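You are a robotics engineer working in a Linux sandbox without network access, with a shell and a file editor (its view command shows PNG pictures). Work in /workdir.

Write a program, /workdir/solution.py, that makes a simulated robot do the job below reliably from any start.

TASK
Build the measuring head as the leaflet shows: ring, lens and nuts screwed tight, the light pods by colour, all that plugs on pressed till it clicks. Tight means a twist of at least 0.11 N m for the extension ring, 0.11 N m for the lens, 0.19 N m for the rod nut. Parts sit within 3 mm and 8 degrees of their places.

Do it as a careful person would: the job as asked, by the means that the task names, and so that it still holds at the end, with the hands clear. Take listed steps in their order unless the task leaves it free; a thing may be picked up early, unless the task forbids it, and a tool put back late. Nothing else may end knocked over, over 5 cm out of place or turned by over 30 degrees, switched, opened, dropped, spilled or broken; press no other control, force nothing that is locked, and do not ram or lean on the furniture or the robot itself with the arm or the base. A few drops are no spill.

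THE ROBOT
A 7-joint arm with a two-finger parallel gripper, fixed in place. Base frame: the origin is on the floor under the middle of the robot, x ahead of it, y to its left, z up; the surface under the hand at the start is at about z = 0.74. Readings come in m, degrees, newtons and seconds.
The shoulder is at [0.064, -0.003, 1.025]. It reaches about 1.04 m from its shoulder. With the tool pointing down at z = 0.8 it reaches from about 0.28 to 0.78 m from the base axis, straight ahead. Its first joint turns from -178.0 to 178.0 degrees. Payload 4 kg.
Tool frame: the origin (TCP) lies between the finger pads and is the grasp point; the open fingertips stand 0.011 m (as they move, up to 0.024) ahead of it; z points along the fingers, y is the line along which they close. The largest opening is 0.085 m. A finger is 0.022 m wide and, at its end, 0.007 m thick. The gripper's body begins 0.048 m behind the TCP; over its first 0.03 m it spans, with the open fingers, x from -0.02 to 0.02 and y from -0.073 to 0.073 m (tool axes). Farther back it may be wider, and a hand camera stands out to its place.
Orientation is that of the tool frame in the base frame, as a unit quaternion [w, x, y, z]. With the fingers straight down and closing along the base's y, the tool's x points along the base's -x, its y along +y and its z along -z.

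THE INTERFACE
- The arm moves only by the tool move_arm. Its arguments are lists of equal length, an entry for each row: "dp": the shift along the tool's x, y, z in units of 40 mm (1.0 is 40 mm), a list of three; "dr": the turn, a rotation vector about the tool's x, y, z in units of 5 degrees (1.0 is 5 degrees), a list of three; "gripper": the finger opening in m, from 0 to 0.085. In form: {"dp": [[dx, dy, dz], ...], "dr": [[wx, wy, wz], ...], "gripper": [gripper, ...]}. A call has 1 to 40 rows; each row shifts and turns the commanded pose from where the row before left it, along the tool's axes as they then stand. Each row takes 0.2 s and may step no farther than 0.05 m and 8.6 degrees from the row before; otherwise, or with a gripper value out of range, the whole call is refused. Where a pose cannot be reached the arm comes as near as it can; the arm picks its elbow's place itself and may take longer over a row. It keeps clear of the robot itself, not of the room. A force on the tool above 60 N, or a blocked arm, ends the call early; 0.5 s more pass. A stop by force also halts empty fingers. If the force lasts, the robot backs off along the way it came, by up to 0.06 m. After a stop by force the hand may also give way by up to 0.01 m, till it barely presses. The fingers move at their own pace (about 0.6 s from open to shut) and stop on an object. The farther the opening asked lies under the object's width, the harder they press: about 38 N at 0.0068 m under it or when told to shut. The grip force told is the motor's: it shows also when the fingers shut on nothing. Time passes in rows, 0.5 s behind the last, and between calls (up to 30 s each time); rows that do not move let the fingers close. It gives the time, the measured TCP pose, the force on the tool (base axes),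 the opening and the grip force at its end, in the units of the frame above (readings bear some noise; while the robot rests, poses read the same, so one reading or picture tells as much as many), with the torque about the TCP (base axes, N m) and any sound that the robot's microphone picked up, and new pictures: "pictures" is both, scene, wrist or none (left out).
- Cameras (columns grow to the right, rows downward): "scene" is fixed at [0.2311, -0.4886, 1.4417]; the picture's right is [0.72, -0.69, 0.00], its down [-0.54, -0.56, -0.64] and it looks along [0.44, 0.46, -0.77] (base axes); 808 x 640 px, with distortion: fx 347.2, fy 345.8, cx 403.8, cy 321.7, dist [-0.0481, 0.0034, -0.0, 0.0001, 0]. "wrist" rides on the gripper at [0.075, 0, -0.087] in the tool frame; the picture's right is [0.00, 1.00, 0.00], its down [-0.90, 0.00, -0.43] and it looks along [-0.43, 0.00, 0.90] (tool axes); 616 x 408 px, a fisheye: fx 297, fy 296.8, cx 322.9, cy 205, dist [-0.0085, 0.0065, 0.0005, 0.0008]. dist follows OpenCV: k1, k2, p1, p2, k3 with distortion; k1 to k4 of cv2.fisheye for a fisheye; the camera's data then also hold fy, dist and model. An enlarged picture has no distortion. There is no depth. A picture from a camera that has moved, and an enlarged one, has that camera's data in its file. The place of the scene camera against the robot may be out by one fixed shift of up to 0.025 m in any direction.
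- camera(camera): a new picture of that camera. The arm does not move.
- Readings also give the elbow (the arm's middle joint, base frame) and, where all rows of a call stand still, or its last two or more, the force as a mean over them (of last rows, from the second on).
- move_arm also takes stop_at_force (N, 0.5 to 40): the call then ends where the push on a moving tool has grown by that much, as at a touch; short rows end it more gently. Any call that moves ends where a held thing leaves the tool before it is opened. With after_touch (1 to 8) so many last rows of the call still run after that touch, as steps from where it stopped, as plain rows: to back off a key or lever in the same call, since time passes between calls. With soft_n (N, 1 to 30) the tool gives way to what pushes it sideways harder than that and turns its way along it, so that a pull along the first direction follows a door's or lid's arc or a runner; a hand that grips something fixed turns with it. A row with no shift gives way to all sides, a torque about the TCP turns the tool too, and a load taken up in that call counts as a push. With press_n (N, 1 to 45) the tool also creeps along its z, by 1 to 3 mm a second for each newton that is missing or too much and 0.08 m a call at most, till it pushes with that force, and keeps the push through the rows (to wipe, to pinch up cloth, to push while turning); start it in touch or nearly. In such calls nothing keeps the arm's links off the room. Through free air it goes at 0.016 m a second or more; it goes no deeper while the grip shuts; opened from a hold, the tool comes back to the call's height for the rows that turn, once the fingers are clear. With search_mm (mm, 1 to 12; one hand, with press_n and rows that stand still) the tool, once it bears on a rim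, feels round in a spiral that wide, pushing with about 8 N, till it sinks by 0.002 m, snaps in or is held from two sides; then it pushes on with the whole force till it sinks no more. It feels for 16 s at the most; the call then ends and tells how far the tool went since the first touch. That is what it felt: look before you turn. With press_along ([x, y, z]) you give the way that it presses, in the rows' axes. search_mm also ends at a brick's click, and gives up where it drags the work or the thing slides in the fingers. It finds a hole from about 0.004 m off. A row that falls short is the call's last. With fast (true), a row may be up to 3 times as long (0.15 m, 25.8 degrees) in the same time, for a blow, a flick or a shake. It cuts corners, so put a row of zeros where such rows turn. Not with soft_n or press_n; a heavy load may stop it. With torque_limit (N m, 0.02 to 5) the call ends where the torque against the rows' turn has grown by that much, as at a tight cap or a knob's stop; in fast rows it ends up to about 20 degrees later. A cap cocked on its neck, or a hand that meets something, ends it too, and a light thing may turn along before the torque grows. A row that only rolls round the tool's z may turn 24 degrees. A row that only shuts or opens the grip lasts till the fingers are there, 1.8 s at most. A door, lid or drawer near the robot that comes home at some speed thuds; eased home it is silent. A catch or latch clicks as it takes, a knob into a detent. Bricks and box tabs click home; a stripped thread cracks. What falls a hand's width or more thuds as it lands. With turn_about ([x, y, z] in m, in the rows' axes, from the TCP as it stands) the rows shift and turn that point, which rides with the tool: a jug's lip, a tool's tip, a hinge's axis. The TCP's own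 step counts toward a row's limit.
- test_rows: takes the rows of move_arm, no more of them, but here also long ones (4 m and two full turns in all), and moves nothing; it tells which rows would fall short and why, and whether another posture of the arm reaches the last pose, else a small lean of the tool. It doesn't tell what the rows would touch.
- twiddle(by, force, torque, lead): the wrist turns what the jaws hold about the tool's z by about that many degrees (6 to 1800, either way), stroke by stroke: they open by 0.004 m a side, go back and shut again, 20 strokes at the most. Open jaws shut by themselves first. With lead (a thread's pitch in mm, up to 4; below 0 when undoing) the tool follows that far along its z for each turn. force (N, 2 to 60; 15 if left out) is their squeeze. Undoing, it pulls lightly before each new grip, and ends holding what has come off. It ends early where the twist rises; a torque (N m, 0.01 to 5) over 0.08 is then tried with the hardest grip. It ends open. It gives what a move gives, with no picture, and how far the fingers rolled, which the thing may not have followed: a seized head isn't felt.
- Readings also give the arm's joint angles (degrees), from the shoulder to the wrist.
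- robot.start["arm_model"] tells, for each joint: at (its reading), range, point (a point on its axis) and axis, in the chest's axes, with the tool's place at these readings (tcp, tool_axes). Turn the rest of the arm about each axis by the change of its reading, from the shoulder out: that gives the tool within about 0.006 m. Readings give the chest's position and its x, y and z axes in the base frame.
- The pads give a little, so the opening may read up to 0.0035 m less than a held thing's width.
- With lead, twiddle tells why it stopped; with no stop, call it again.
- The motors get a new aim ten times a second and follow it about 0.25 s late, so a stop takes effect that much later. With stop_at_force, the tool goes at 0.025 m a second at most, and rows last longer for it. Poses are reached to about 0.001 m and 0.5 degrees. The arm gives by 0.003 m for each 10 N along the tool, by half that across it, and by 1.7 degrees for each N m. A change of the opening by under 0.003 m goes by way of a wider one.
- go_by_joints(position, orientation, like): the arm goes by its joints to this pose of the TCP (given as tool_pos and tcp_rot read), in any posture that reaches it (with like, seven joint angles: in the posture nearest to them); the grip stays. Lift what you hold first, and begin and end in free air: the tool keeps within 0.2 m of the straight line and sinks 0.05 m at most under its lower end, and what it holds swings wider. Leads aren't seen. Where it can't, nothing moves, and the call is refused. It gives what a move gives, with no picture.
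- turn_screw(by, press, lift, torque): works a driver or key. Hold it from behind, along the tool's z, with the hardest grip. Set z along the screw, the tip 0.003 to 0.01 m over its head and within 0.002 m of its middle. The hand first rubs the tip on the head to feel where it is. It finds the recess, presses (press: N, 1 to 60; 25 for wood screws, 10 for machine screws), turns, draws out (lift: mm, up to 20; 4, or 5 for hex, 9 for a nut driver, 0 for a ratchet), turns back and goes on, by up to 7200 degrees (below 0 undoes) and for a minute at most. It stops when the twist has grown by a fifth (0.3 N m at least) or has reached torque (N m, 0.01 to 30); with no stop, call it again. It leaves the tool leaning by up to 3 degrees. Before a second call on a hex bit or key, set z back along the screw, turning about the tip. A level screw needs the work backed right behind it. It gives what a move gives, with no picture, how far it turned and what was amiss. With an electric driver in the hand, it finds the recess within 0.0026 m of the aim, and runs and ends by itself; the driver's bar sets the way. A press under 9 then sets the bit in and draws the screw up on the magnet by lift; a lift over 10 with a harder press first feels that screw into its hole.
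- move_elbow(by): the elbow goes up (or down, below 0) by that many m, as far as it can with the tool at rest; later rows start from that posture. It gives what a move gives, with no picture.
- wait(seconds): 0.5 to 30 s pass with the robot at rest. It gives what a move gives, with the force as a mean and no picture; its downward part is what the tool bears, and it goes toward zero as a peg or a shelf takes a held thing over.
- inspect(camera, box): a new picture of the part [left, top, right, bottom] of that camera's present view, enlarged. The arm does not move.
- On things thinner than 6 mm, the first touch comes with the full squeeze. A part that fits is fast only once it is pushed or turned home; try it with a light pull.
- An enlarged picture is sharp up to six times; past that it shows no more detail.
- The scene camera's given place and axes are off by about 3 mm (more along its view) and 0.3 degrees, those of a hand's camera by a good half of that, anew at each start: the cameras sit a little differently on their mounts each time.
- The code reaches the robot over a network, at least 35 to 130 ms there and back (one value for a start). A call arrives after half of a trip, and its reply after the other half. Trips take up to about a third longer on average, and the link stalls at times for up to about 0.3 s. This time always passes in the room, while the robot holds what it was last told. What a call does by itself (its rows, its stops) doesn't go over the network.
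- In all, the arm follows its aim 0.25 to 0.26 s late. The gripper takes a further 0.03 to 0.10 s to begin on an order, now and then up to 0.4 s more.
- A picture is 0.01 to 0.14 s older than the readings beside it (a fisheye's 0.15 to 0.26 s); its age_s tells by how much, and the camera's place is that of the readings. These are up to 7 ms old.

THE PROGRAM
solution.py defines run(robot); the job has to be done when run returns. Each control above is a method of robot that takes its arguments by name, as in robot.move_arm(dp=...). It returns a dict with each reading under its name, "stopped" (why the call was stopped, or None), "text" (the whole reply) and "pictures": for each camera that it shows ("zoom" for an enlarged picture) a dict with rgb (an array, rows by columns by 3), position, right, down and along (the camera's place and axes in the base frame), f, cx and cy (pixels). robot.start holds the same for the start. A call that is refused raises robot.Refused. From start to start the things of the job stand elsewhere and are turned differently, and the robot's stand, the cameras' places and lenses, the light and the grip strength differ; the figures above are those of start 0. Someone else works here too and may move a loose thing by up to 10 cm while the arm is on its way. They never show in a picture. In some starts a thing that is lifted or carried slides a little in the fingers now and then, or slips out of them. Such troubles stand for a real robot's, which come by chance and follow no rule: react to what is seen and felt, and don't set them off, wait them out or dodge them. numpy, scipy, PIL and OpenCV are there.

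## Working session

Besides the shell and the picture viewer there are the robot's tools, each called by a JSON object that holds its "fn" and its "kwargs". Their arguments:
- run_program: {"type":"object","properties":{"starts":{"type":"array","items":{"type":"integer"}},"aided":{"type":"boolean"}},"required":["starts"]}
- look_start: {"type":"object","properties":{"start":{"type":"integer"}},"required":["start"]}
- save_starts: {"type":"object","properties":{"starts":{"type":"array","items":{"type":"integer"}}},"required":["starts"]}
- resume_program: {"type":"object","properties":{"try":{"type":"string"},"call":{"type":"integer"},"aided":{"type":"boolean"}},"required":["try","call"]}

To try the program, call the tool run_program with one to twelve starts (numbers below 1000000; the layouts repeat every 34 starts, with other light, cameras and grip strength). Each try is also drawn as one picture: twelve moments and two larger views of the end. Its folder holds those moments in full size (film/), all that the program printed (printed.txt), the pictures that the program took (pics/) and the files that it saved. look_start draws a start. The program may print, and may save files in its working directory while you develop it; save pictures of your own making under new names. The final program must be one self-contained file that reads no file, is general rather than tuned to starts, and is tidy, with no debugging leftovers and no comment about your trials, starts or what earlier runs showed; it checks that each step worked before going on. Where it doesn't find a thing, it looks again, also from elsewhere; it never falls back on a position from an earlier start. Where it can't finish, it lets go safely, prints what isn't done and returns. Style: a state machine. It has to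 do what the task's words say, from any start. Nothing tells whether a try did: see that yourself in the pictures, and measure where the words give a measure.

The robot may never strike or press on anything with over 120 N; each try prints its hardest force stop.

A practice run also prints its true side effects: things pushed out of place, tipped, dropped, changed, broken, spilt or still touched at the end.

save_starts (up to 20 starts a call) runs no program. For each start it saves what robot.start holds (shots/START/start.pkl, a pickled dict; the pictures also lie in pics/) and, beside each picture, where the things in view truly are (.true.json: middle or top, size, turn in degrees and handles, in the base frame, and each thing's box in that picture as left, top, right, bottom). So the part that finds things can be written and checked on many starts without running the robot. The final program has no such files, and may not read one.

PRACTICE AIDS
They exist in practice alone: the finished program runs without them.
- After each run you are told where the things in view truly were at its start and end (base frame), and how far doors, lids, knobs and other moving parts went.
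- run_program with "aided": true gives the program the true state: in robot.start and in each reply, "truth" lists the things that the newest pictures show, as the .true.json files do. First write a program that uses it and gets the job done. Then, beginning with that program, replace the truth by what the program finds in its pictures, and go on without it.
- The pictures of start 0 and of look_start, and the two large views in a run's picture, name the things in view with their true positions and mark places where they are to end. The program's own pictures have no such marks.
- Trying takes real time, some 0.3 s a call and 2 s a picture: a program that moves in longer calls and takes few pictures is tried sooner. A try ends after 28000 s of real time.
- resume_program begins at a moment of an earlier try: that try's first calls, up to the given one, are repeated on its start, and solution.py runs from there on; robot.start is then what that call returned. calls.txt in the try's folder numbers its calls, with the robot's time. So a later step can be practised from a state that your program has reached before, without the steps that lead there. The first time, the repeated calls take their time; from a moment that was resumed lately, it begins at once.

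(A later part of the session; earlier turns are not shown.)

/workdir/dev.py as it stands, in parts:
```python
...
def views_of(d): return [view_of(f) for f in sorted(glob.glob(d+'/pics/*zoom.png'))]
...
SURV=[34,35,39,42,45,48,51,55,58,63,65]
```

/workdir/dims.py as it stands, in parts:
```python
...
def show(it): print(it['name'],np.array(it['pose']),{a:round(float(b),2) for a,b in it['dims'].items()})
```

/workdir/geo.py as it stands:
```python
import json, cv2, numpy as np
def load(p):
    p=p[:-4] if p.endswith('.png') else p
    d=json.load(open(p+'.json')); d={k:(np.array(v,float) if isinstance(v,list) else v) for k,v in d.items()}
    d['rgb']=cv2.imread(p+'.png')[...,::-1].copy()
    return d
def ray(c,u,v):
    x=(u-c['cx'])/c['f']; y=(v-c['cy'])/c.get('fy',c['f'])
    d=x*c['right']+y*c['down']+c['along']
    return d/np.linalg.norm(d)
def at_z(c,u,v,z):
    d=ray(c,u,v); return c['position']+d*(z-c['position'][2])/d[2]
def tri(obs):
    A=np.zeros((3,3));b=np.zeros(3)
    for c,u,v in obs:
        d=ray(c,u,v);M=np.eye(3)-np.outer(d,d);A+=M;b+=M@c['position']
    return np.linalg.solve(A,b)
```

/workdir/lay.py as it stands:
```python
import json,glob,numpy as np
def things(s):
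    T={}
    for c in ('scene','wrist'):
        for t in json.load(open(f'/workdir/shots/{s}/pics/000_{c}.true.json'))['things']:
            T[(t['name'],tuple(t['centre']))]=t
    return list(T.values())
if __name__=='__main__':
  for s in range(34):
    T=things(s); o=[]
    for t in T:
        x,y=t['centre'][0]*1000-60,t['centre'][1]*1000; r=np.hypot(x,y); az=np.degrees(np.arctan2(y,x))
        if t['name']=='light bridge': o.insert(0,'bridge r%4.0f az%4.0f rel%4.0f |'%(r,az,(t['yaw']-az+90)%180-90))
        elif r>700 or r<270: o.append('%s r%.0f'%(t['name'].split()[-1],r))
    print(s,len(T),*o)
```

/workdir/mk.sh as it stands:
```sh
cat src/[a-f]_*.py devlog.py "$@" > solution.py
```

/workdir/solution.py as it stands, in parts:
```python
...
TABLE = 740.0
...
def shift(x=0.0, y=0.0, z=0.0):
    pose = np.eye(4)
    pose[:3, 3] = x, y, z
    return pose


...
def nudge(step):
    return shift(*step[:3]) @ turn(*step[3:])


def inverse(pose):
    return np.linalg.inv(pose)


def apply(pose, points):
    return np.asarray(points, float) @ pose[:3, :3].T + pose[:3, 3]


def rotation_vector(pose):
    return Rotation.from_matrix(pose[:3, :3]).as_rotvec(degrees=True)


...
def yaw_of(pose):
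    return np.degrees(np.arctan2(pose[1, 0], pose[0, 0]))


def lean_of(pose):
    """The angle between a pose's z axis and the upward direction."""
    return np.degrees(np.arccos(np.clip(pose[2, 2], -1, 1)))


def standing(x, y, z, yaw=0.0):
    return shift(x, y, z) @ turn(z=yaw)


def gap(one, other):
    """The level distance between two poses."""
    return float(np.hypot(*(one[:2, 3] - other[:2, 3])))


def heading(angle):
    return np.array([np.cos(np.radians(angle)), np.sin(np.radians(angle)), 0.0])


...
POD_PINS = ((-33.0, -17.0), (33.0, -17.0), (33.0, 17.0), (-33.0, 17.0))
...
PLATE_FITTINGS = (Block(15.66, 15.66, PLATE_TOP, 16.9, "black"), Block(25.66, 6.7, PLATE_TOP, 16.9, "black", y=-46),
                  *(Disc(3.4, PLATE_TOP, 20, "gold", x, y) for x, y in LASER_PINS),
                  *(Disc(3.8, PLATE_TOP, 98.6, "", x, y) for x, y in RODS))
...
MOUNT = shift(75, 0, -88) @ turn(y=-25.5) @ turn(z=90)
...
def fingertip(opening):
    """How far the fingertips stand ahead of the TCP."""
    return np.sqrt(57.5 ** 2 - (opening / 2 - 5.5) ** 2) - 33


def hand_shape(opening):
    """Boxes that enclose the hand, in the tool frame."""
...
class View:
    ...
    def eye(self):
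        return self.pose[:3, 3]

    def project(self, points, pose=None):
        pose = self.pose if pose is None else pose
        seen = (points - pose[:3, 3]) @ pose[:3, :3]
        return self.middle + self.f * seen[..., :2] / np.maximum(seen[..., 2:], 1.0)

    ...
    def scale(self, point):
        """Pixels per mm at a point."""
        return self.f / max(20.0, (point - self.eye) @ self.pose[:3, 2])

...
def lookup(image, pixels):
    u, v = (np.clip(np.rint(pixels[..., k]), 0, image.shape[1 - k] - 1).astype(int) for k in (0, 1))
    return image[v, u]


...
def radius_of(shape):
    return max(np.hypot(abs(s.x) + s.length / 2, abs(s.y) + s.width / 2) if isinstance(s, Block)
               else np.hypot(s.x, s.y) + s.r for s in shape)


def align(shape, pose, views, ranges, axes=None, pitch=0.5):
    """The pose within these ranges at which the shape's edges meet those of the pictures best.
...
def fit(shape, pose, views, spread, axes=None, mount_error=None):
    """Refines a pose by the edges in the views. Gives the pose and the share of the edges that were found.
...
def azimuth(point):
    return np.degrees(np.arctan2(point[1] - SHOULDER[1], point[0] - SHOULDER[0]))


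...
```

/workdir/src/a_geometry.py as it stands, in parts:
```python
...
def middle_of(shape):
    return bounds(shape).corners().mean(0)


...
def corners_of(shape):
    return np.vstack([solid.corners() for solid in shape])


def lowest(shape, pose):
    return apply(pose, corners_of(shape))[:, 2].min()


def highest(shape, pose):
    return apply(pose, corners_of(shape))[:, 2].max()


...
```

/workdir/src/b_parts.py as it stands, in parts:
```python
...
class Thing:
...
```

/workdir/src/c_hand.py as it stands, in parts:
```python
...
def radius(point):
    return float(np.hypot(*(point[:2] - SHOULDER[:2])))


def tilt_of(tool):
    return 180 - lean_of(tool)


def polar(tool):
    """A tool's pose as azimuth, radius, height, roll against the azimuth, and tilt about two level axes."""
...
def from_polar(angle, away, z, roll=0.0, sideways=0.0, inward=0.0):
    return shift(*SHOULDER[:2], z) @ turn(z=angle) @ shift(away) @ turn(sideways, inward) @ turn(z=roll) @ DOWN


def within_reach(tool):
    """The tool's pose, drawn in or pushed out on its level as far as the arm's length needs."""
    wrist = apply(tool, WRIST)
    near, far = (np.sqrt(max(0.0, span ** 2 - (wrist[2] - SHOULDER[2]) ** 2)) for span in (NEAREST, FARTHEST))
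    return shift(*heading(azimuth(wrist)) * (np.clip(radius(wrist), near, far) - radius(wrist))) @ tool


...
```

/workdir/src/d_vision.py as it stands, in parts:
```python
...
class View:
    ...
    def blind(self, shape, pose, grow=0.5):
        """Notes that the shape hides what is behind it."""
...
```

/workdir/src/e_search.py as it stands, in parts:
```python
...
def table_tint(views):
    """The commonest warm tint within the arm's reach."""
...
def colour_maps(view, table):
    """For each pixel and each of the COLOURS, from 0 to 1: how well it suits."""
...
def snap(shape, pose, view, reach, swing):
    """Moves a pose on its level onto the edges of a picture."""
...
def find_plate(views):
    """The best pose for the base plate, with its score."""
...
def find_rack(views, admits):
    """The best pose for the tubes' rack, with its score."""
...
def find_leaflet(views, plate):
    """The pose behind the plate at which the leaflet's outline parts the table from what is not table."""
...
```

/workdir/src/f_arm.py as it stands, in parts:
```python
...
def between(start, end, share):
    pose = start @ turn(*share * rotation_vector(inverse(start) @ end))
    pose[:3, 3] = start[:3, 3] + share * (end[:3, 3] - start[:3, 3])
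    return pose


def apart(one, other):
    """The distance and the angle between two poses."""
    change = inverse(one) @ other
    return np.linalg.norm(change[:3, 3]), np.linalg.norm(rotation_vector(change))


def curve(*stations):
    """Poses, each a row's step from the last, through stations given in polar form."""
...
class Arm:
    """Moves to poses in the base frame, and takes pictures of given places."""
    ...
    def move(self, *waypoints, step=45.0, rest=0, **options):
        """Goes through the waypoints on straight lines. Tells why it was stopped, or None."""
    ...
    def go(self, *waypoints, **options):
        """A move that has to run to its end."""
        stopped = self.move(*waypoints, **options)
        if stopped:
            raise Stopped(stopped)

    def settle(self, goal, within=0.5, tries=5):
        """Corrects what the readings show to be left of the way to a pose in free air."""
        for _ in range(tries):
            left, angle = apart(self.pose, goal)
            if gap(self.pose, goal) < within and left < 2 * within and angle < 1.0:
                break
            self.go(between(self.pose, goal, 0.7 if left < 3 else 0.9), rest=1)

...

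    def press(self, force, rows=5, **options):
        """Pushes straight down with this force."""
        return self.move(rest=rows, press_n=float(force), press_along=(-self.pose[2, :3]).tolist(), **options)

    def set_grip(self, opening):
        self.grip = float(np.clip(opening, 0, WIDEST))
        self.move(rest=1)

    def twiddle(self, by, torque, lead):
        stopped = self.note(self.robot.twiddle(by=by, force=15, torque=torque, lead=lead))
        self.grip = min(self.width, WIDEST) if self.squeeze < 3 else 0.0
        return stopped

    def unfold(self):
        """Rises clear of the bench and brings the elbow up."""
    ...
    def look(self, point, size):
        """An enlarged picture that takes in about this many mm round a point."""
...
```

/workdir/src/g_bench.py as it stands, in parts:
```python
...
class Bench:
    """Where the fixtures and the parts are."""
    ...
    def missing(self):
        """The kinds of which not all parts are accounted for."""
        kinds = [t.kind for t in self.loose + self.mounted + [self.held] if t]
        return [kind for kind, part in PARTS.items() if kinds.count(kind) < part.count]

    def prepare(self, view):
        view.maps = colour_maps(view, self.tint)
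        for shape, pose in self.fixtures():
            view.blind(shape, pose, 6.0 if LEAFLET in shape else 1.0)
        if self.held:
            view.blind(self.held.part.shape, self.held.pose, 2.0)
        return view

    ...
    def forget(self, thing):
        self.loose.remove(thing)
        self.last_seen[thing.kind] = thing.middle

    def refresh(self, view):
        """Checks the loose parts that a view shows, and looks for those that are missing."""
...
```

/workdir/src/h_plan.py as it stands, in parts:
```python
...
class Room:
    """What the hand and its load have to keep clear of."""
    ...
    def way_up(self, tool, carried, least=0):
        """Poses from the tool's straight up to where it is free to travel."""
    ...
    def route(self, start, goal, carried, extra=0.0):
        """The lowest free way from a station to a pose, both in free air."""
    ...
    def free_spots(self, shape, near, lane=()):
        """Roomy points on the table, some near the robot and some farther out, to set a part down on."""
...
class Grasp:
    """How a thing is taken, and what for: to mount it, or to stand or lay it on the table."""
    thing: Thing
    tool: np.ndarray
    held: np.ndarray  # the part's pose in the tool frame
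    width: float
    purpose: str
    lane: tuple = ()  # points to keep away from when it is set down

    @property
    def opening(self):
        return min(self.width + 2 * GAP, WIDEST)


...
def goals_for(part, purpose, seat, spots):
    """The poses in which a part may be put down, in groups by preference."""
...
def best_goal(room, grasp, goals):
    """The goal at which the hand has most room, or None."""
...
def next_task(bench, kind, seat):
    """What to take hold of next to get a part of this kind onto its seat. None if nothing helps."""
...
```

```bash
cd /workdir; cat > src/i_job.py <<'E'


# ---------------------------------------------------------------- measuring from near by

def calibrate(plate, views, mount_error):
    """Fits the plate's pose and the hand camera's error on its mount to views from several sides."""
    marks = corners_of(PLATE_FITTINGS[:4])
    fits = [fit(PLATE_FITTINGS, snap(PLATE_FITTINGS, plate, view, 6, 2), [view], [1, 1, 0, 0, 0, 1])[0] for view in views]

    def errors(state):
        points = apply(plate @ standing(*state[:2], 0, state[2]), marks)
        misses = [(view.project(points, view.given @ nudge(state[3:])) - view.project(apply(pose, marks))).ravel()
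                  / view.scale(points[0]) for view, pose in zip(views, fits)]
        return np.concatenate([*misses, state[3:] / [4, 4, 1, 0.3, 0.3, 0.3]])

    state = least_squares(errors, np.zeros(9), loss="soft_l1", f_scale=0.5).x
    mount_error[:] = state[3:]
    plate = plate @ standing(*state[:2], 0, state[2])
    for _ in range(2):
        plate, share = fit(PLATE_FITTINGS, plate, views, [1, 1, 0, 0, 0, 0.5], mount_error=mount_error)
    return plate, share


def measure_resting(thing, view):
    """The pose of a thing that rests about where it was seen, and the share of its edges found."""
    shape, swing = thing.part.shape, 4.0 * thing.has_yaw
    pose = snap(shape, thing.pose, view, 3, swing)
    return fit(shape, pose, [view], [1, 1, 0, 0, 0, swing / 4], shift(*apply(pose, middle_of(shape))))


def measure_held(shape, held, view, width):
    """A part's pose in the tool frame, whether it is still held as before or has slid between the pads."""
    pads, pose = view.tool @ shift(z=fingertip(width) - 8), view.tool @ held
    spread = [0.7, 0.3, 0.7, 0.4, 1.0, 0.4]
    best, share = fit(shape, pose, [view], spread, pads)
    for ranges in ([6, 0, 10, 0, 20, 0], [12, 0, 16, 0, 90, 0]):
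        slid = align(shape, pose, [view], ranges, pads, max(1.0, radius_of(shape) / 40))
        slid, slid_share = fit(shape, align(shape, slid, [view], [1, 0, 1, 0, 3, 0], pads, 0.4), [view], spread, pads)
        if slid_share > share + 0.08:
            best, share = slid, slid_share
        if share > 0.4:
            break
    return inverse(view.tool) @ best


def measure_seated(part, seat, view):
    """The pose of a part on its seat or on the way down to it, and the share of its edges found."""
    pose = align(part.shape, seat @ shift(z=part.entry / 2), [view], [0, 0, part.entry / 2 + 1.5, 0, 0, 0])
    return fit(part.shape, pose, [view], [0.4, 0.4, 1, 0, 0, 0.5 * bool(part.period)])


def pod_steps(bridge, view):
    """For each pod the seat whose ring has its colour. Empty if the view leaves a doubt."""
    band = np.array([r * heading(angle) for r in (8, 9.2, 10.4) for angle in range(0, 360, 15)])
    suits = np.array([lookup(view.maps, view.project(apply(bridge, band + [x, y, 10]))).mean(0) for x, y in POD_PINS])
    suits = suits[:, [COLOURS.index(colour) for colour in POD_COLOURS.values()]].T
    pins = linear_sum_assignment(suits, maximize=True)[1]
    if (suits[range(4), pins][1:] < 0.3).any():
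        return []
    return [(name + " pod", bridge @ shift(*POD_PINS[pin], 10)) for name, pin in zip(POD_COLOURS, pins)]


# ---------------------------------------------------------------- the job

class Job:
    """The state machine. Each state is a method that does its share of the work and returns the next state."""
    MOST_EFFORT = 16  # grasps and mishaps that one step of the leaflet may take

    def __init__(self, robot):
        self.arm = Arm(robot)
        self.bench = self.task = self.goal = self.vantages = None
        self.views, self.steps = [], []
        self.effort, self.headroom = 0, 0.0
        self.fast = self.pushed = False

    def run(self):
        state = self.survey
        while state:
            try:
                state = state() if self.effort <= self.MOST_EFFORT else self.give_up()
            except Stopped:
                state = self.recover
            except self.arm.robot.Refused:
                state = self.give_up

    # -- helpers

    def carried(self):
        load = [(hand_shape(round(max(self.arm.width, self.arm.grip))), np.eye(4))]
        return load + [(self.bench.held.part.shape, self.task.held)] if self.bench.held else load

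    def holds(self):
        return self.arm.squeeze > 5 and -4.5 < self.arm.width - self.task.width < 3

    def rise(self, least=0, rest=0):
        """Goes straight up into free air, gently at first."""
        poses = Room(self.bench).way_up(self.arm.pose, self.carried(), least)
        self.arm.go(*poses[1:3], *poses[4:-1:3], *poses[3:][-1:], rest=rest)

    def travel(self, tool, least=0, opening=None):
        """Goes by a free way to a pose in free air, at least so far above the given one."""
        self.rise()
        if opening is not None:
            self.arm.grip = opening
        room, carried = Room(self.bench), self.carried()
        above = room.way_up(tool, carried, least)[-1]
        self.arm.go(*room.route(self.arm.station, above, carried, self.headroom), rest=2)

    def look_round(self, point, size=330):
        view = self.arm.look(point, size)
        if self.bench.held:
            self.bench.held.pose = view.tool @ self.task.held
        self.bench.refresh(view)

    def look_at(self, shape, pose):
        return self.arm.look(apply(pose, middle_of(shape)), 2 * radius_of(shape) + 45)

    def station_over(self, point, height, roll):
        return from_polar(azimuth(point), np.clip(radius(point), 340, 640), TABLE + height, roll)

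    def let_go(self):
        """Eases the push and opens the fingers a little."""
        self.arm.press(1.5, rows=3)
        self.arm.set_grip(self.task.opening)
        self.bench.held = None

    def choose_goal(self):
        """Settles where the held part goes: as planned or, if that cannot be done any more, onto the table."""
        task, part, room = self.task, self.task.thing.part, Room(self.bench)
        spots = room.free_spots(part.shape, task.thing.middle, task.lane)
        askew = part.joint == "screw" and np.hypot(*task.held[:2, 3]) > 1.5
        purposes = ["mount", "stand", "lay"]
        for purpose in purposes[max(purposes.index(task.purpose), askew):]:
            kept = [[self.goal]] if self.goal is not None and purpose == task.purpose else []
            goal = best_goal(room, replace(task, purpose=purpose), kept + goals_for(part, purpose, self.steps[0][1], spots))
            if goal is not None:
                task.purpose, self.goal = purpose, goal
                return True
        return False

    # -- states

    def survey(self):
        """Sweeps the hand camera over the bench and finds the base plate and the leaflet."""
        arm, self.views = self.arm, []
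        arm.unfold()
        angles = np.arange(-56, 85, 28) + 9 * (self.effort % 3)
        for angle in angles[::-1] if azimuth(arm.pose[:3, 3]) > 14 else angles:
            arm.go(*curve(arm.station, [angle - 4, 520, 1060, 90, 0, 0]), rest=2)
            self.views += [arm.look(from_polar(angle, away, TABLE)[:3, 3], size) for away, size in ((400, 440), (740, 520))]
        tint = table_tint(self.views)
        for view in self.views:
            view.maps = colour_maps(view, tint)
        score, plate = find_plate(self.views)
        if score < 0.35:
            self.effort += 4
            return self.survey
        self.bench = Bench(plate, tint)
        self.bench.leaflet = find_leaflet(self.views, plate)[1]
        return self.take_stock

    def take_stock(self):
        """Measures the plate from near by, then finds the rack and the parts in the sweep's pictures."""
        arm, bench, near = self.arm, self.bench, []
        for height, roll in ((200, 90), (140, 0), (200, -90)):
            self.travel(self.station_over(bench.plate[:3, 3], height, roll))
            near += [arm.look(apply(bench.plate, [0, -12, 25]), size) for size in (260, 130)]
        bench.plate, share = calibrate(bench.plate, near, arm.mount_error)
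        if share < 0.35:
            arm.mount_error[:], self.bench = 0, None
            self.effort += 4
            return self.survey
        for view in self.views:
            view.pose = view.given @ nudge(arm.mount_error)
            bench.prepare(view)
        score, rack = find_rack(self.views, bench.admits)
        bench.rack = rack if score > 0.25 else None
        bench.search([bench.prepare(view) for view in self.views + near[::2]])
        self.steps, self.effort = [(kind, bench.plate @ seat) for kind, seat in STEPS], 0
        return self.choose

    def choose(self):
        """Decides what to take hold of next."""
        if not self.steps:
            return self.finish if len(self.bench.mounted) > len(STEPS) else self.read_rings
        self.task, self.goal = next_task(self.bench, *self.steps[0]), None
        return self.approach if self.task else self.search

    def search(self):
        """Looks from one more place: first where the part was last seen, then all over the bench."""
        bench = self.bench
        if self.vantages is None:
            last = bench.last_seen.get(self.steps[0][0], bench.plate[:3, 3])
            grid = apply(bench.plate, [[x, y, 0] for x in range(-480, 481, 240) for y in (-130, 70, 270) if x or y < 200])
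            points = [np.array([*last[:2], TABLE]), *sorted(grid, key=lambda point: np.linalg.norm(point - last))]
            self.vantages = [(points[0], -90), *((point, roll) for roll in (90, -90) for point in points)]
        if not self.vantages:
            return self.give_up
        point, roll = self.vantages.pop(0)
        self.travel(self.station_over(point, 220, roll))
        self.look_round(point, 400)
        return self.choose

    def approach(self):
        """Goes over the thing, and looks whether it and its neighbours are still where they were."""
        self.effort += 1
        thing = self.task.thing
        self.travel(self.task.tool, 70, self.task.opening)
        self.look_round(thing.middle)
        self.task = next_task(self.bench, *self.steps[0])
        if not self.task or self.task.thing is not thing:
            return self.choose
        if np.greater(apart(shift(z=self.arm.pose[2, 3] - self.task.tool[2, 3]) @ self.task.tool, self.arm.pose), (8, 6)).any():
            self.travel(self.task.tool, 0, self.task.opening)
        self.arm.grip = self.task.opening
        return self.drag if isinstance(self.task, Drag) else self.grasp

    def grasp(self):
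        """Measures the part from just above, and closes the fingers on it."""
        arm, bench, task, thing = self.arm, self.bench, self.task, self.task.thing
        shape = thing.part.shape
        above = shift(z=highest(shape, thing.pose) + 10 - lowest(hand_shape(round(task.opening))[:2], task.tool))
        arm.go(shift(z=max(arm.pose[2, 3] - task.tool[2, 3], above[2, 3])) @ task.tool)
        arm.lower(above @ task.tool, rest=2)
        pose, share = measure_resting(thing, bench.prepare(self.look_at(shape, thing.pose)))
        if share < 0.35:
            bench.forget(thing)
            return self.choose
        tool, thing.pose = pose @ inverse(thing.pose) @ task.tool, pose
        arm.settle(above @ tool, 1.5)
        arm.lower(tool)
        arm.settle(tool, 0.5 if thing.part.joint == "screw" else 1.0)
        arm.set_grip(0)
        bench.forget(thing)
        if not self.holds():
            arm.set_grip(task.opening)
            return self.choose
        x, _, z = apply(inverse(arm.pose), thing.middle) - apply(task.held, middle_of(shape))
        bench.held, task.held = thing, shift(x, 0, z) @ task.held
        return self.unscrew if thing.part.joint == "screw" and gap(thing.pose, self.steps[0][1]) < 3 else self.carry

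    def unscrew(self):
        """Takes a part that did not go home off its thread again."""
        for _ in range(4):
            self.arm.twiddle(-1800, 0.5, -self.task.thing.part.lead)
            if self.holds():
                return self.carry
        self.bench.held = None
        return self.choose

    def drag(self):
        """Hooks the shut fingers into the bridge's middle hole and draws it nearer."""
        arm, task = self.arm, self.task
        arm.settle(shift(z=arm.pose[2, 3] - task.tool[2, 3]) @ task.tool, 1.5)
        arm.lower(task.tool)
        arm.move(shift(*task.way) @ task.tool, step=20, stop_at_force=15)
        way = (arm.pose - task.tool)[:3, 3] * [1, 1, 0]
        back = -6 * task.way / np.linalg.norm(task.way)
        task.thing.pose = shift(*way + 1.5 * back) @ task.thing.pose
        arm.go(shift(*back) @ arm.pose, step=5)
        self.rise(90, rest=2)
        self.look_round(task.thing.middle)
        return self.choose

    def carry(self):
        """Brings the held part over its goal, and measures how it lies in the fingers."""
        task, part = self.task, self.task.thing.part
        if not self.choose_goal():
            return self.drop_off
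        goal, held = self.goal, task.held
        self.travel(goal @ inverse(held), 12 + part.entry * (task.purpose == "mount"))
        if not self.holds():
            return self.recover
        task.held = measure_held(part.shape, held, self.look_at(part.shape, self.arm.pose @ held), task.width)
        self.look_round(goal[:3, 3])
        if not self.choose_goal() or self.goal is not goal or np.greater(apart(held, task.held), (5, 5)).any():
            self.effort += 1
            return self.carry
        return self.insert if task.purpose == "mount" else self.set_down

    def set_down(self):
        """Sets the held part on the table."""
        thing, tool = self.task.thing, self.goal @ inverse(self.task.held)
        self.arm.lower(shift(z=4) @ tool)
        self.arm.press(4, rows=6)
        thing.pose = self.arm.pose @ inverse(tool) @ self.goal
        thing.pose = shift(*(thing.pose - self.goal)[:2, 3]) @ self.goal
        self.let_go()
        self.bench.loose.append(thing)
        self.rise(70, rest=2)
        self.look_round(thing.middle)
        return self.choose

    def drop_off(self):
        """Puts a part that hangs askew down on a free spot, however it may come to lie."""
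        self.lay_down_anyhow()
        self.effort += 1
        return self.choose

    def lay_down_anyhow(self):
        thing, held = self.task.thing, self.task.held
        spot = Room(self.bench).free_spots(thing.part.shape, self.arm.pose[:3, 3])[0]
        tool = self.station_over(spot, 0, 0)
        tool = shift(z=TABLE - min(lowest(shape, tool @ pose) for shape, pose in self.carried())) @ tool
        self.travel(tool)
        self.arm.move(shift(z=3) @ tool, step=20, stop_at_force=4)
        self.arm.press(3, rows=6)
        self.let_go()
        self.bench.last_seen[thing.kind] = (tool @ held)[:3, 3]
        self.vantages = None

    def insert(self):
        """Sets the held part onto its seat, feeling for the way in where it has to."""
        arm, part = self.arm, self.task.thing.part
        tool = self.goal @ inverse(self.task.held)
        entry = shift(z=part.entry + 2) @ tool
        arm.go(shift(z=max(arm.pose[2, 3] - entry[2, 3], 0)) @ entry)
        arm.lower(shift(z=2) @ entry)
        arm.settle(entry, 0.35, 0.3 if part.period == 360 else 0.8)
        arm.clicked = self.fast = self.pushed = False
        if part.joint == "screw":
            arm.press(5, rows=8)
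            return self.screw
        if part.joint == "slide":
            arm.move(shift(z=2) @ tool, step=20, stop_at_force=5)
        firm = min(0.6 * arm.squeeze, 25) if part.joint == "plug" else 10
        for force, options in ((0.4 * firm, {}), (0.7 * firm, {}), (firm, {"search_mm": 3}), (firm, {})):
            arm.press(force, **options)
            self.fast = arm.clicked if part.joint == "plug" else arm.pose[2, 3] < tool[2, 3] + 1.5
            if self.fast:
                break
        if not self.fast and self.holds() and arm.pose[2, 3] > tool[2, 3] + 2.5 and self.effort % 3 == 1:
            arm.press(1.5, rows=3)
            self.effort += 1
            return self.carry
        self.let_go()
        return self.check

    def screw(self):
        """Turns the part down its thread till the twist is well over what counts as tight."""
        part = self.task.thing.part
        self.bench.held = None
        for spare in [0.09] * int(part.entry / part.lead / 2.5 + 1) + [0.04]:
            stopped = self.arm.twiddle(1800, part.twist + spare, part.lead)
            if stopped:
                self.fast = "torque" in stopped
                break
        return self.check

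    def check(self):
        """Looks whether the part sits on its seat. If so, and if it clicked or came tight, the step is done."""
        bench, thing, part = self.bench, self.task.thing, self.task.thing.part
        thing.pose = self.goal
        bench.loose.append(thing)
        try:
            self.rise(30, rest=2)
        finally:
            bench.forget(thing)
        thing.pose, share = measure_seated(part, self.goal, bench.prepare(self.look_at(part.shape, self.goal)))
        home = share > 0.35 and abs(thing.pose[2, 3] - self.goal[2, 3]) < 2
        if (home and (self.fast or part.joint == "slide")) or (self.fast and part.joint == "plug"):
            thing.pose = self.goal
            bench.mounted.append(thing)
            self.steps.pop(0)
            self.effort, self.headroom, self.vantages = 0, 0.0, None
        elif share > 0.35 and part.joint == "plug" and not self.pushed:
            return self.push
        elif share > 0.35:
            bench.loose.append(thing)
        return self.choose

    def push(self):
        """Presses a part that has not clicked yet with the fingertips."""
        arm, thing = self.arm, self.task.thing
        tool = self.goal @ shift(z=thing.pose[2, 3] - self.goal[2, 3]) @ inverse(self.task.held)
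        arm.set_grip(self.task.width - 9)
        gap_left = lowest(hand_shape(round(arm.grip))[:2], tool) - highest(thing.part.shape, thing.pose)
        arm.lower(shift(z=4 - gap_left) @ tool)
        arm.clicked, self.pushed = False, True
        for force in (10, 25, 40):
            if not arm.clicked:
                arm.press(force)
        arm.press(1.5, rows=3)
        self.fast = arm.clicked
        return self.check

    def read_rings(self):
        """Measures the bridge as the nuts have clamped it, and reads which pod goes where."""
        bridge = next(thing for thing in self.bench.mounted if thing.kind == "bridge")
        self.travel(self.station_over(bridge.middle, 170 + 20 * (self.effort % 4), (90, -90, 0)[self.effort % 3]))
        view = self.arm.look(bridge.middle, 220)
        view.maps = colour_maps(view, self.bench.tint)
        for thing in self.bench.mounted:
            if thing.kind == "nut":
                view.blind(thing.part.shape, thing.pose)
        pose, share = measure_resting(bridge, view)
        self.steps = pod_steps(pose, view) if share > 0.35 else []
        self.effort = 0 if self.steps else self.effort + 1
        return self.choose

    def recover(self):
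        """After a bump or a slip: sees what is still in the fingers, and goes on from higher up."""
        self.effort += 1
        if not self.steps:
            return self.choose if self.bench and self.bench.mounted else self.survey
        self.arm.move(rest=3)
        thing = self.bench.held
        if thing and not self.holds():
            thing.pose, self.bench.held = self.arm.pose @ self.task.held, None
            self.bench.last_seen[thing.kind], self.vantages = thing.middle, None
            self.fast = self.pushed = False
            near_seat = self.goal is not None and self.task.purpose == "mount" and gap(thing.pose, self.goal) < 10
            return self.check if near_seat else self.choose
        self.headroom += 30
        self.rise(30)
        return self.carry if thing else self.choose

    def give_up(self):
        """Puts down what is held, stands clear and tells what is left."""
        try:
            if self.bench and self.bench.held:
                self.lay_down_anyhow()
            if self.bench:
                self.rise(100)
        except (Stopped, self.arm.robot.Refused) as trouble:
            print("Could not stand clear:", trouble)
        kinds = [kind for kind, part in PARTS.items() for _ in range(part.count)]
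        for thing in self.bench.mounted if self.bench else ():
            kinds.remove(thing.kind)
        print("Not done:", ", ".join(kinds) or "standing clear")

    def finish(self):
        self.rise(100)
        print("The measuring head is built.")


def run(robot):
    Job(robot).run()
E
python - <<'E'
p='/workdir/src/f_arm.py'; s=open(p).read()
old=s[s.index("    def settle(self"):s.index("    def press(self")]
new='''    def settle(self, goal, within, degrees=1.0):
        """Corrects what the readings show to be left of the way to a pose in free air."""
        for _ in range(6):
            left, angle = apart(self.pose, goal)
            if gap(self.pose, goal) < within and left < within + 0.7 and angle < degrees:
                break
            self.go(between(self.pose, goal, 0.7 if left < 3 else 0.9), rest=1)

    def lower(self, goal, rest=0):
        """Goes down slowly, and no farther than to a light touch."""
        self.go(goal, step=20, rest=rest, stop_at_force=6)

'''
s=s.replace(old,new); open(p,'w').write(s)
E
echo 'cat src/[a-i]_*.py "$@" > solution.py' > mk.sh
cat > devlog.py <<'E'


# ================= DEV LOGGING (not part of the final program)
import time as _time, traceback as _tb
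np.set_printoptions(suppress=True,precision=2,linewidth=220)
_L=open('log.txt','w'); _J=[None]; _N={'calls':0,'pics':0,'t':0.0,'truth':[]}
def log(*a): print('%5.0f c%-4d'%(_N['t'],_N['calls']),*a,file=_L,flush=True)
_NAMES={'camera':'camera','extension ring':'ring','lens':'lens','filter':'filter','line laser':'laser','light driver':'driver','spacer tube':'tube','rod nut':'nut','light pod':'pod','light bridge':'bridge'}
def _true(kind,point):
    c=[t for t in _N['truth'] if _NAMES.get(t['name'])==kind.split()[-1]]
    if not c: return ''
    t=min(c,key=lambda t:np.linalg.norm(np.array(t['centre'])*1000-point))
    return 'TRUE-EST %s tilt %s yaw %s'%(np.round(np.array(t['centre'])*1000-point,1),t['tilt'],t['yaw'])
class _Spy:
    def __init__(s,r): s._r=r; s.start=r.start; s.Refused=r.Refused
    def __getattr__(s,n):
        f=getattr(s._r,n)
        def g(**k):
            try: r=f(**k)
            except s.Refused as e: log('REFUSED',n,e); raise
            _N['calls']+=1; _N['t']=r.get('time',_N['t'])
            if r.get('truth'): _N['truth']=r['truth']
            if n=='inspect': _N['pics']+=1; return r
            o={a:b for a,b in k.items() if a not in('dp','dr','gripper','press_along','stop_at_force')}
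            extra={a:b for a,b in r.items() if a not in ('text','time','tool_pos','tcp_rot','contact_force','wrist_torque','width','gripper_force','joint angles','elbow','chest position','chest axes','truth','pictures','arm_model',"joints allow a turn about the tool's z of",'stops so far','mean force') and b is not None}
            if o or extra:
                j=_J[0]; d=''
                if j and j.goal is not None and j.task is not None:
                    d='off %s'%np.round(np.array(r['tool_pos'])*1000-(j.goal@inverse(j.task.held))[:3,3],1)
                log('   ',n,o,d,'F',r.get('mean force',r['contact_force']),'w %.1f'%(1000*r['width']),r['gripper_force'],extra or '')
            return r
        return g
def _wrap(name,show):
    f=globals()[name]
    def g(*a,**k):
        r=f(*a,**k); log('   ',name,'pic%d'%_N['pics'],show(r,*a)); return r
    globals()[name]=g
_wrap('calibrate',lambda r,p,v,m:(r[0][:3,3],round(yaw_of(r[0]),2),round(r[1],2),m))
_wrap('find_plate',lambda r,v:round(r[0],2)); _wrap('find_rack',lambda r,*a:round(r[0],2)); _wrap('find_leaflet',lambda r,*a:round(r[0],2))
_wrap('measure_resting',lambda r,t,v:'%s moved %s share %.2f %s'%(t.kind,(r[0]-t.pose)[:2,3],r[1],_true(t.kind,apply(r[0],middle_of(t.part.shape)))))
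_wrap('measure_held',lambda r,s,h,v,w:'middle %s change %s turn %s share %.2f %s'%(apply(r,middle_of(s)),apply(r,middle_of(s))-apply(h,middle_of(s)),rotation_vector(r@inverse(h)),fit(s,v.tool@r,[v],[.01]*6)[1],_true(_J[0].task.thing.kind,apply(v.tool@r,middle_of(s)))))
_wrap('measure_seated',lambda r,p,s,v:'off %s share %.2f %s'%((inverse(s)@r[0])[:3,3],r[1],_true(_J[0].task.thing.kind,apply(s,middle_of(p.shape)))))
_wrap('pod_steps',lambda r,b,v:[(k,(inverse(b)@p)[:2,3].round()) for k,p in r])
def _method(cls,name,after):
    f=getattr(cls,name)
    def g(self,*a,**k):
        before=list(getattr(self,'loose',[])); r=f(self,*a,**k); after(self,before,*a); return r
    setattr(cls,name,g)
def _diff(b,before,*a):
    new=[t for t in b.loose if t not in before]; gone=[t for t in before if t not in b.loose]
    if new or gone: log('    pic%d'%_N['pics'],'new',[(t.kind,(inverse(b.plate)@t.pose)[:3,3].round().tolist(),round(lean_of(t.pose)),round(t.score,2)) for t in new],'gone',[(t.kind,round(t.score,2)) for t in gone],'missing',b.missing())
_method(Bench,'search',_diff)
_f=Bench.forget
def _forget(b,t):
    if t.score<0.28: log('    FORGET pic%d'%_N['pics'],t.kind,round(t.score,2))
    _f(b,t)
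Bench.forget=_forget
def _state(name):
    f=getattr(Job,name)
    def g(self):
        t=self.task; d=''
        if name in('grasp','drag'): d='%s %s r%.0f az%.0f z%.0f roll%.0f tilt%.0f'%(t.thing.kind,getattr(t,'purpose','drag'),*polar(t.tool)[[1,0,2,3]],tilt_of(t.tool))
        if name in('insert','set_down'): d='%s roll%.0f tilt%.0f j%s'%(t.thing.kind,polar(self.arm.pose)[3],tilt_of(self.arm.pose),np.round(self.arm.joints).astype(int).tolist())
        if name not in('choose','approach','carry','screw','check') or self.effort>1: log(name.upper(),d,'e%d'%self.effort)
        try: return f(self)
        except Stopped as e: log('  STOPPED in',name,e,self.arm.pose[:3,3],self.arm.joints); raise
    g.__name__=name; setattr(Job,name,g)
for _n in 'survey take_stock choose search approach grasp unscrew drag carry set_down drop_off insert screw check push read_rings recover give_up finish'.split(): _state(_n)
def run(robot):
    t=_time.time(); _J[0]=Job(_Spy(robot))
    try: _J[0].run()
    except Exception: log(_tb.format_exc()); print('CRASH')
    log('END real %.0f s cpu %.0f pics %d'%(_time.time()-t,_time.process_time(),_N['pics']))
E
sh mk.sh devlog.py; python -c "import solution" && python -m pyflakes solution.py 2>&1 | head
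```

```text
python3.13: No module named pyflakes
```

```bash
cd /workdir; python - <<'E'
p='/workdir/src/i_job.py'; s=open(p).read()
def rep(a,b,n=1):
    global s
    assert s.count(a)>=1,a
    s=s.replace(a,b)
rep("self.bench = self.task = self.goal = self.vantages = None","self.bench = self.task = self.goal = self.vantages = self.unchecked = None")
rep('''    def look_round(self, point, size=330):''','''    def come_down(self, tool, rest=0):
        """Moves over a pose on the present level, and goes down to it with care."""
        over_it = within_reach(shift(z=max(0.0, self.arm.pose[2, 3] - tool[2, 3])) @ tool)
        if np.greater(apart(self.arm.pose, over_it), (2.5, 1.5)).any():
            self.arm.go(over_it)
        self.arm.lower(tool, rest)

    def look_round(self, point, size=330):''')
rep('''        self.arm.set_grip(self.task.opening)
        self.bench.held = None

''','''        self.arm.set_grip(self.task.opening)
        self.bench.held = None

    def leave_on_seat(self):
        self.unchecked, self.bench.held = self.task.thing, None
        self.unchecked.pose = self.goal
        self.bench.loose.append(self.unchecked)

''')
rep('''        """Decides what to take hold of next."""
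''','''        """Decides what to take hold of next."""
        if self.unchecked:
            return self.check
''')
rep('''        arm.go(shift(z=max(arm.pose[2, 3] - task.tool[2, 3], above[2, 3])) @ task.tool)
        arm.lower(above @ task.tool, rest=2)
''','''        self.come_down(above @ task.tool, rest=2)
''')
rep('''        arm.settle(shift(z=arm.pose[2, 3] - task.tool[2, 3]) @ task.tool, 1.5)
        arm.lower(task.tool)
''','''        self.come_down(task.tool)
''')
rep('''        self.arm.lower(shift(z=4) @ tool)
        self.arm.press(4, rows=6)
        thing.pose = self.arm.pose @ inverse(tool) @ self.goal
        thing.pose = shift(*(thing.pose - self.goal)[:2, 3]) @ self.goal
''','''        self.come_down(shift(z=4) @ tool)
        self.arm.press(4, rows=6)
        thing.pose = shift(*(self.arm.pose - tool)[:2, 3]) @ self.goal
''')
rep('''        arm.go(shift(z=max(arm.pose[2, 3] - entry[2, 3], 0)) @ entry)
        arm.lower(shift(z=2) @ entry)
''','''        self.come_down(shift(z=1) @ entry)
''')
rep('''        if not self.fast and self.holds() and arm.pose[2, 3] > tool[2, 3] + 2.5 and self.effort % 3 == 1:
            arm.press(1.5, rows=3)
            self.effort += 1
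            return self.carry
        self.let_go()
        return self.check
''','''        self.task.tries += 1
        stuck = not self.fast and self.holds() and arm.pose[2, 3] > tool[2, 3] + 2.5
        if stuck and (part.joint == "slide" or self.task.tries < 2):
            arm.press(1.5, rows=3)
            self.effort += 1
            return self.carry
        self.let_go()
        self.leave_on_seat()
        return self.check
''')
rep('''        part = self.task.thing.part
        self.bench.held = None
        for spare''','''        part = self.task.thing.part
        self.leave_on_seat()
        for spare''')
rep('''        bench, thing, part = self.bench, self.task.thing, self.task.thing.part
        thing.pose = self.goal
        bench.loose.append(thing)
        try:
            self.rise(30, rest=2)
        finally:
            bench.forget(thing)
''','''        bench, thing, part = self.bench, self.unchecked, self.unchecked.part
        self.rise(30, rest=2)
        bench.forget(thing)
        self.unchecked = None
''')
rep('''        arm.set_grip(self.task.width - 9)
        gap_left = lowest(hand_shape(round(arm.grip))[:2], tool) - highest(thing.part.shape, thing.pose)
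        arm.lower(shift(z=4 - gap_left) @ tool)
        arm.clicked, self.pushed = False, True
''','''        arm.set_grip(self.task.width - 9)
        above = shift(z=highest(thing.part.shape, thing.pose) + 4 - lowest(hand_shape(round(arm.grip))[:2], tool))
        arm.clicked, self.pushed = False, True
        self.leave_on_seat()
        self.come_down(above @ tool)
''')
rep('''            near_seat = self.goal is not None and self.task.purpose == "mount" and gap(thing.pose, self.goal) < 10
            return self.check if near_seat else self.choose
''','''            if self.goal is not None and self.task.purpose == "mount" and gap(thing.pose, self.goal) < 10:
                self.leave_on_seat()
            return self.choose
''')
open(p,'w').write(s)
p='/workdir/src/h_plan.py'; s=open(p).read()
rep('''    lane: tuple = ()  # points to keep away from when it is set down
''','''    lane: tuple = ()  # points to keep away from when it is set down
    tries: int = 0  # how often it has been set onto its seat in this grasp
''')
open(p,'w').write(s)
E
sh mk.sh devlog.py
cat > mock.py <<'E'
# kinematic smoke test of the state machine (vision stubbed)
import sys,pickle,os,numpy as np
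os.makedirs('/tmp/mock',exist_ok=True); sys.path.insert(0,'/workdir'); os.chdir('/tmp/mock')
import solution as S
from solution import *
s=int(sys.argv[1]); PL=pickle.load(open('/workdir/plates.pkl','rb')); FX=pickle.load(open('/workdir/fix.pkl','rb'))
start=pickle.load(open(f'/workdir/shots/{s%34}/start.pkl','rb'))
class R:
    class Refused(Exception): pass
    def __init__(r):
        r.start=start; r.pose=Arm(r).pose; r.t=0; r.w=85; r.sq=0
    def reply(r,**k):
        x,y,z,w=Rotation.from_matrix(r.pose[:3,:3]).as_quat()
        return {'stopped':None,'time':r.t,'tool_pos':r.pose[:3,3]/1000,'tcp_rot':[w,x,y,z],'width':r.w/1000,'gripper_force':r.sq,'joint angles':[0,10,0,80,0,80,polar(r.pose)[3]],'contact_force':[0,0,0],**k}
    def move_arm(r,dp,dr,gripper,**o):
        import json; json.dumps([dp,dr,gripper,o]); J=S._J[0]; k={}
        assert len(dp)<=40
        for p,q in zip(dp,dr):
            assert np.linalg.norm(p)*40<=50 and np.linalg.norm(q)*5<=8.6
            r.pose=r.pose@nudge([*np.array(p)*40,*np.array(q)*5]); r.t+=max(0.2,np.linalg.norm(p)*40/25 if 'stop_at_force' in o else 0)
        r.t+=0.6; g=gripper[-1]*1000
        r.w,r.sq=(J.task.width,37) if g==0 and isinstance(J.task,Grasp) else (g,0)
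        if o.get('press_n',0)>2 and J.bench.held:
            r.pose[2,3]=(J.goal@inverse(J.task.held))[2,3]
            if o['press_n']>12 and (J.task.thing.kind!='camera'): k['heard']='snap'
        if o.get('press_n',0)>24 and not J.bench.held: k['heard']='snap'
        return r.reply(**k)
    def twiddle(r,**o):
        import json; json.dumps(o); r.w+=13; r.sq=0; r.t+=100; return r.reply(stopped='the twist rose to the torque')
    def inspect(r,camera,box):
        c=r.pose@MOUNT; return r.reply(pictures={'zoom':dict(rgb=np.full((60,60,3),99,np.uint8),f=60.,cx=30,cy=30,position=c[:3,3]/1000,right=c[:3,0],down=c[:3,1],along=c[:3,2])})
S.table_tint=lambda v:PL[s][1]; S.find_plate=lambda v:(1,PL[s][0]); S.find_leaflet=lambda v,p:(1,FX[s][0]); S.find_rack=lambda v,a:(1,FX[s][1])
S.calibrate=lambda p,v,m:(p,1); S.measure_resting=lambda t,v:(t.pose,1); S.measure_held=lambda sh,h,v,w:h; S.measure_seated=lambda p,s,v:(s,1)
S.pod_steps=lambda b,v:[(n+' pod',b@shift(x,y,10)) for n,(x,y) in zip(POD_COLOURS,POD_PINS)]
def search(b,v):
    if not b.loose and not b.mounted: b.loose=[Thing(*t) for t in pickle.load(open(f'/workdir/b{s}.pkl','rb'))]
Bench.search=search; Bench.refresh=lambda b,v:b.prepare(v)
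S.run(R())
E
OMP_NUM_THREADS=1 timeout 500 python mock.py 55; grep -v move_arm /tmp/mock/log.txt | tail -70 | cut -c1-150
cat > p1.py <<'E'
from dev import *
PL=pickle.load(open('plates.pkl','rb'))
for s in SURV:
    vs=views_of(f'runs/019_start{s}'); t=time.time(); tint=table_tint(vs)
    for v in vs: v.maps=colour_maps(v,tint)
    sc,P=find_plate(vs); print(s,tint-PL[s][1],round(sc,2),apart(P,PL[s][0]),round(find_leaflet(vs,P)[0],2),round(time.time()-t,1))
E
OMP_NUM_THREADS=1 timeout 500 python p1.py
```

```text
The measuring head is built.
   18 c19   TAKE_STOCK  e0
   35 c30   GRASP camera mount r523 az73 z769 roll-8 tilt0 e1
   45 c38   INSERT camera roll15 tilt0 j[0, 10, 0, 80, 0, 80, 15] e1
   59 c47   PUSH  e1
   70 c56   GRASP ring mount r516 az48 z770 roll-3 tilt0 e1
   80 c64   INSERT ring roll-0 tilt0 j[0, 10, 0, 80, 0, 80, 0] e1
  185 c67       twiddle {'by': 1800, 'force': 15, 'torque': 0.2, 'lead': 1.0} off [-0.  0.  0.] F [0, 0, 0] w 44.4 0 {'stopped': 'the twist rose to th
  190 c71   GRASP lens mount r439 az64 z775 roll-4 tilt0 e1
  200 c79   INSERT lens roll-0 tilt0 j[0, 10, 0, 80, 0, 80, 0] e1
  303 c82       twiddle {'by': 1800, 'force': 15, 'torque': 0.2, 'lead': 1.0} off [-0.  0.  0.] F [0, 0, 0] w 44.6 0 {'stopped': 'the twist rose to th
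  307 c86   GRASP filter stand r696 az42 z766 roll3 tilt0 e1
  317 c94   SET_DOWN filter roll-8 tilt0 j[0, 10, 0, 80, 0, 80, -8] e1
  328 c102  GRASP filter mount r480 az48 z766 roll-3 tilt0 e2
  334 c106  CARRY  e2
  338 c110  INSERT filter roll-0 tilt0 j[0, 10, 0, 80, 0, 80, 0] e2
  344 c115  CHECK  e2
  349 c119  GRASP driver mount r565 az59 z765 roll48 tilt0 e1
  360 c127  INSERT driver roll16 tilt0 j[0, 10, 0, 80, 0, 80, 16] e1
  376 c136  GRASP laser lay r675 az18 z769 roll-69 tilt10 e1
  386 c144  SET_DOWN laser roll-89 tilt10 j[0, 10, 0, 80, 0, 80, -89] e1
  397 c152  GRASP laser stand r460 az27 z768 roll-89 tilt45 e2
  403 c156  CARRY  e2
  411 c160  SET_DOWN laser roll70 tilt45 j[0, 10, 0, 80, 0, 80, 70] e2
  420 c166  CHOOSE  e2
  420 c166  APPROACH  e2
  425 c168  GRASP laser mount r543 az52 z782 roll-7 tilt0 e3
  430 c172  CARRY  e3
  434 c176  INSERT laser roll-4 tilt0 j[0, 10, 0, 80, 0, 80, -4] e3
  442 c181  CHECK  e3
  447 c185  GRASP laser stand r750 az50 z785 roll-5 tilt10 e1
  457 c193  SET_DOWN laser roll-8 tilt10 j[0, 10, 0, 80, 0, 80, -8] e1
  468 c201  GRASP laser mount r480 az48 z782 roll-3 tilt0 e2
  473 c205  CARRY  e2
  477 c209  INSERT laser roll21 tilt0 j[0, 10, 0, 80, 0, 80, 21] e2
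  485 c214  CHECK  e2
  490 c218  GRASP tube mount r670 az56 z823 roll4 tilt0 e1
  499 c226  INSERT tube roll7 tilt0 j[0, 10, 0, 80, 0, 80, 7] e1
  513 c235  GRASP tube mount r681 az59 z823 roll0 tilt0 e1
  523 c243  INSERT tube roll-9 tilt0 j[0, 10, 0, 80, 0, 80, -9] e1
  537 c252  DRAG bridge drag r826 az21 z768 roll-45 tilt37 e1
  554 c259  GRASP bridge mount r723 az30 z764 roll-68 tilt15 e2
  559 c263  CARRY  e2
  563 c267  INSERT bridge roll-76 tilt15 j[0, 10, 0, 80, 0, 80, -76] e2
  569 c272  CHECK  e2
  574 c276  GRASP nut mount r521 az17 z768 roll-2 tilt0 e1
  584 c284  INSERT nut roll7 tilt0 j[0, 10, 0, 80, 0, 80, 7] e1
  687 c287      twiddle {'by': 1800, 'force': 15, 'torque': 0.28, 'lead': 1.15} off [-0. -0.  0.] F [0, 0, 0] w 38.5 0 {'stopped': 'the twist rose to 
  692 c291  GRASP nut stand r763 az13 z770 roll2 tilt15 e1
  702 c299  SET_DOWN nut roll24 tilt15 j[0, 10, 0, 80, 0, 80, 24] e1
  714 c307  GRASP nut mount r481 az16 z768 roll-1 tilt0 e2
  720 c311  CARRY  e2
  724 c315  INSERT nut roll6 tilt0 j[0, 10, 0, 80, 0, 80, 6] e2
  727 c317  SCREW  e2
  827 c318      twiddle {'by': 1800, 'force': 15, 'torque': 0.28, 'lead': 1.15} off [ 0. -0.  0.] F [0, 0, 0] w 38.5 0 {'stopped': 'the twist rose to 
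  827 c318  CHECK  e2
  829 c320  READ_RINGS  e0
  837 c324  GRASP white pod mount r609 az0 z767 roll-0 tilt0 e1
  847 c332  INSERT white pod roll-3 tilt0 j[0, 10, 0, 80, 0, 80, -3] e1
  859 c341  GRASP blue pod mount r589 az-5 z767 roll5 tilt0 e1
  869 c349  INSERT blue pod roll3 tilt0 j[0, 10, 0, 80, 0, 80, 3] e1
  880 c358  GRASP green pod stand r718 az20 z769 roll-5 tilt10 e1
  891 c366  SET_DOWN green pod roll-1 tilt10 j[0, 10, 0, 80, 0, 80, -1] e1
  902 c374  GRASP green pod mount r481 az21 z767 roll-6 tilt0 e2
  908 c378  CARRY  e2
  912 c382  INSERT green pod roll32 tilt0 j[0, 10, 0, 80, 0, 80, 32] e2
  918 c387  CHECK  e2
  923 c391  GRASP red pod mount r584 az12 z767 roll3 tilt0 e1
  933 c399  INSERT red pod roll-4 tilt0 j[0, 10, 0, 80, 0, 80, -4] e1
  941 c406  FINISH  e0
  942 c407  END real 13 s cpu 13 pics 132
34 [-0. -0.] 0.66 (np.float64(0.4234519083380398), np.float64(0.0)) 0.47 15.2
35 [-0.  0.] 0.64 (np.float64(1.3188379811187425), np.float64(0.7499999999999873)) 0.48 14.4
39 [-0. -0.] 0.72 (np.float64(0.5353767179954768), np.float64(0.09166666666666863)) 0.48 15.1
42 [-0.  0.] 0.65 (np.float64(0.27639202090948756), np.float64(0.3749999999999906)) 0.46 14.6
45 [0. 0.] 0.69 (np.float64(1.8257643808504436), np.float64(0.21666666666667597)) 0.51 12.0
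48 [-0.  0.] 0.62 (np.float64(1.1174838197602308), np.float64(0.4666666666666683)) 0.5 13.0
51 [-0. -0.] 0.65 (np.float64(1.7908808720493141), np.float64(0.2833333333333332)) 0.46 16.6
55 [-0. -0.] 0.66 (np.float64(0.42960602361098305), np.float64(0.09166666666667633)) 0.45 15.1
58 [-0. -0.] 0.69 (np.float64(0.8901518539126387), np.float64(0.09166666666667021)) 0.48 17.0
63 [-0.  0.] 0.69 (np.float64(0.4185826985620561), np.float64(0.5500000000000053)) 0.5 14.5
65 [-0. -0.] 0.68 (np.float64(0.48617426854222623), np.float64(0.0)) 0.43 18.6
```

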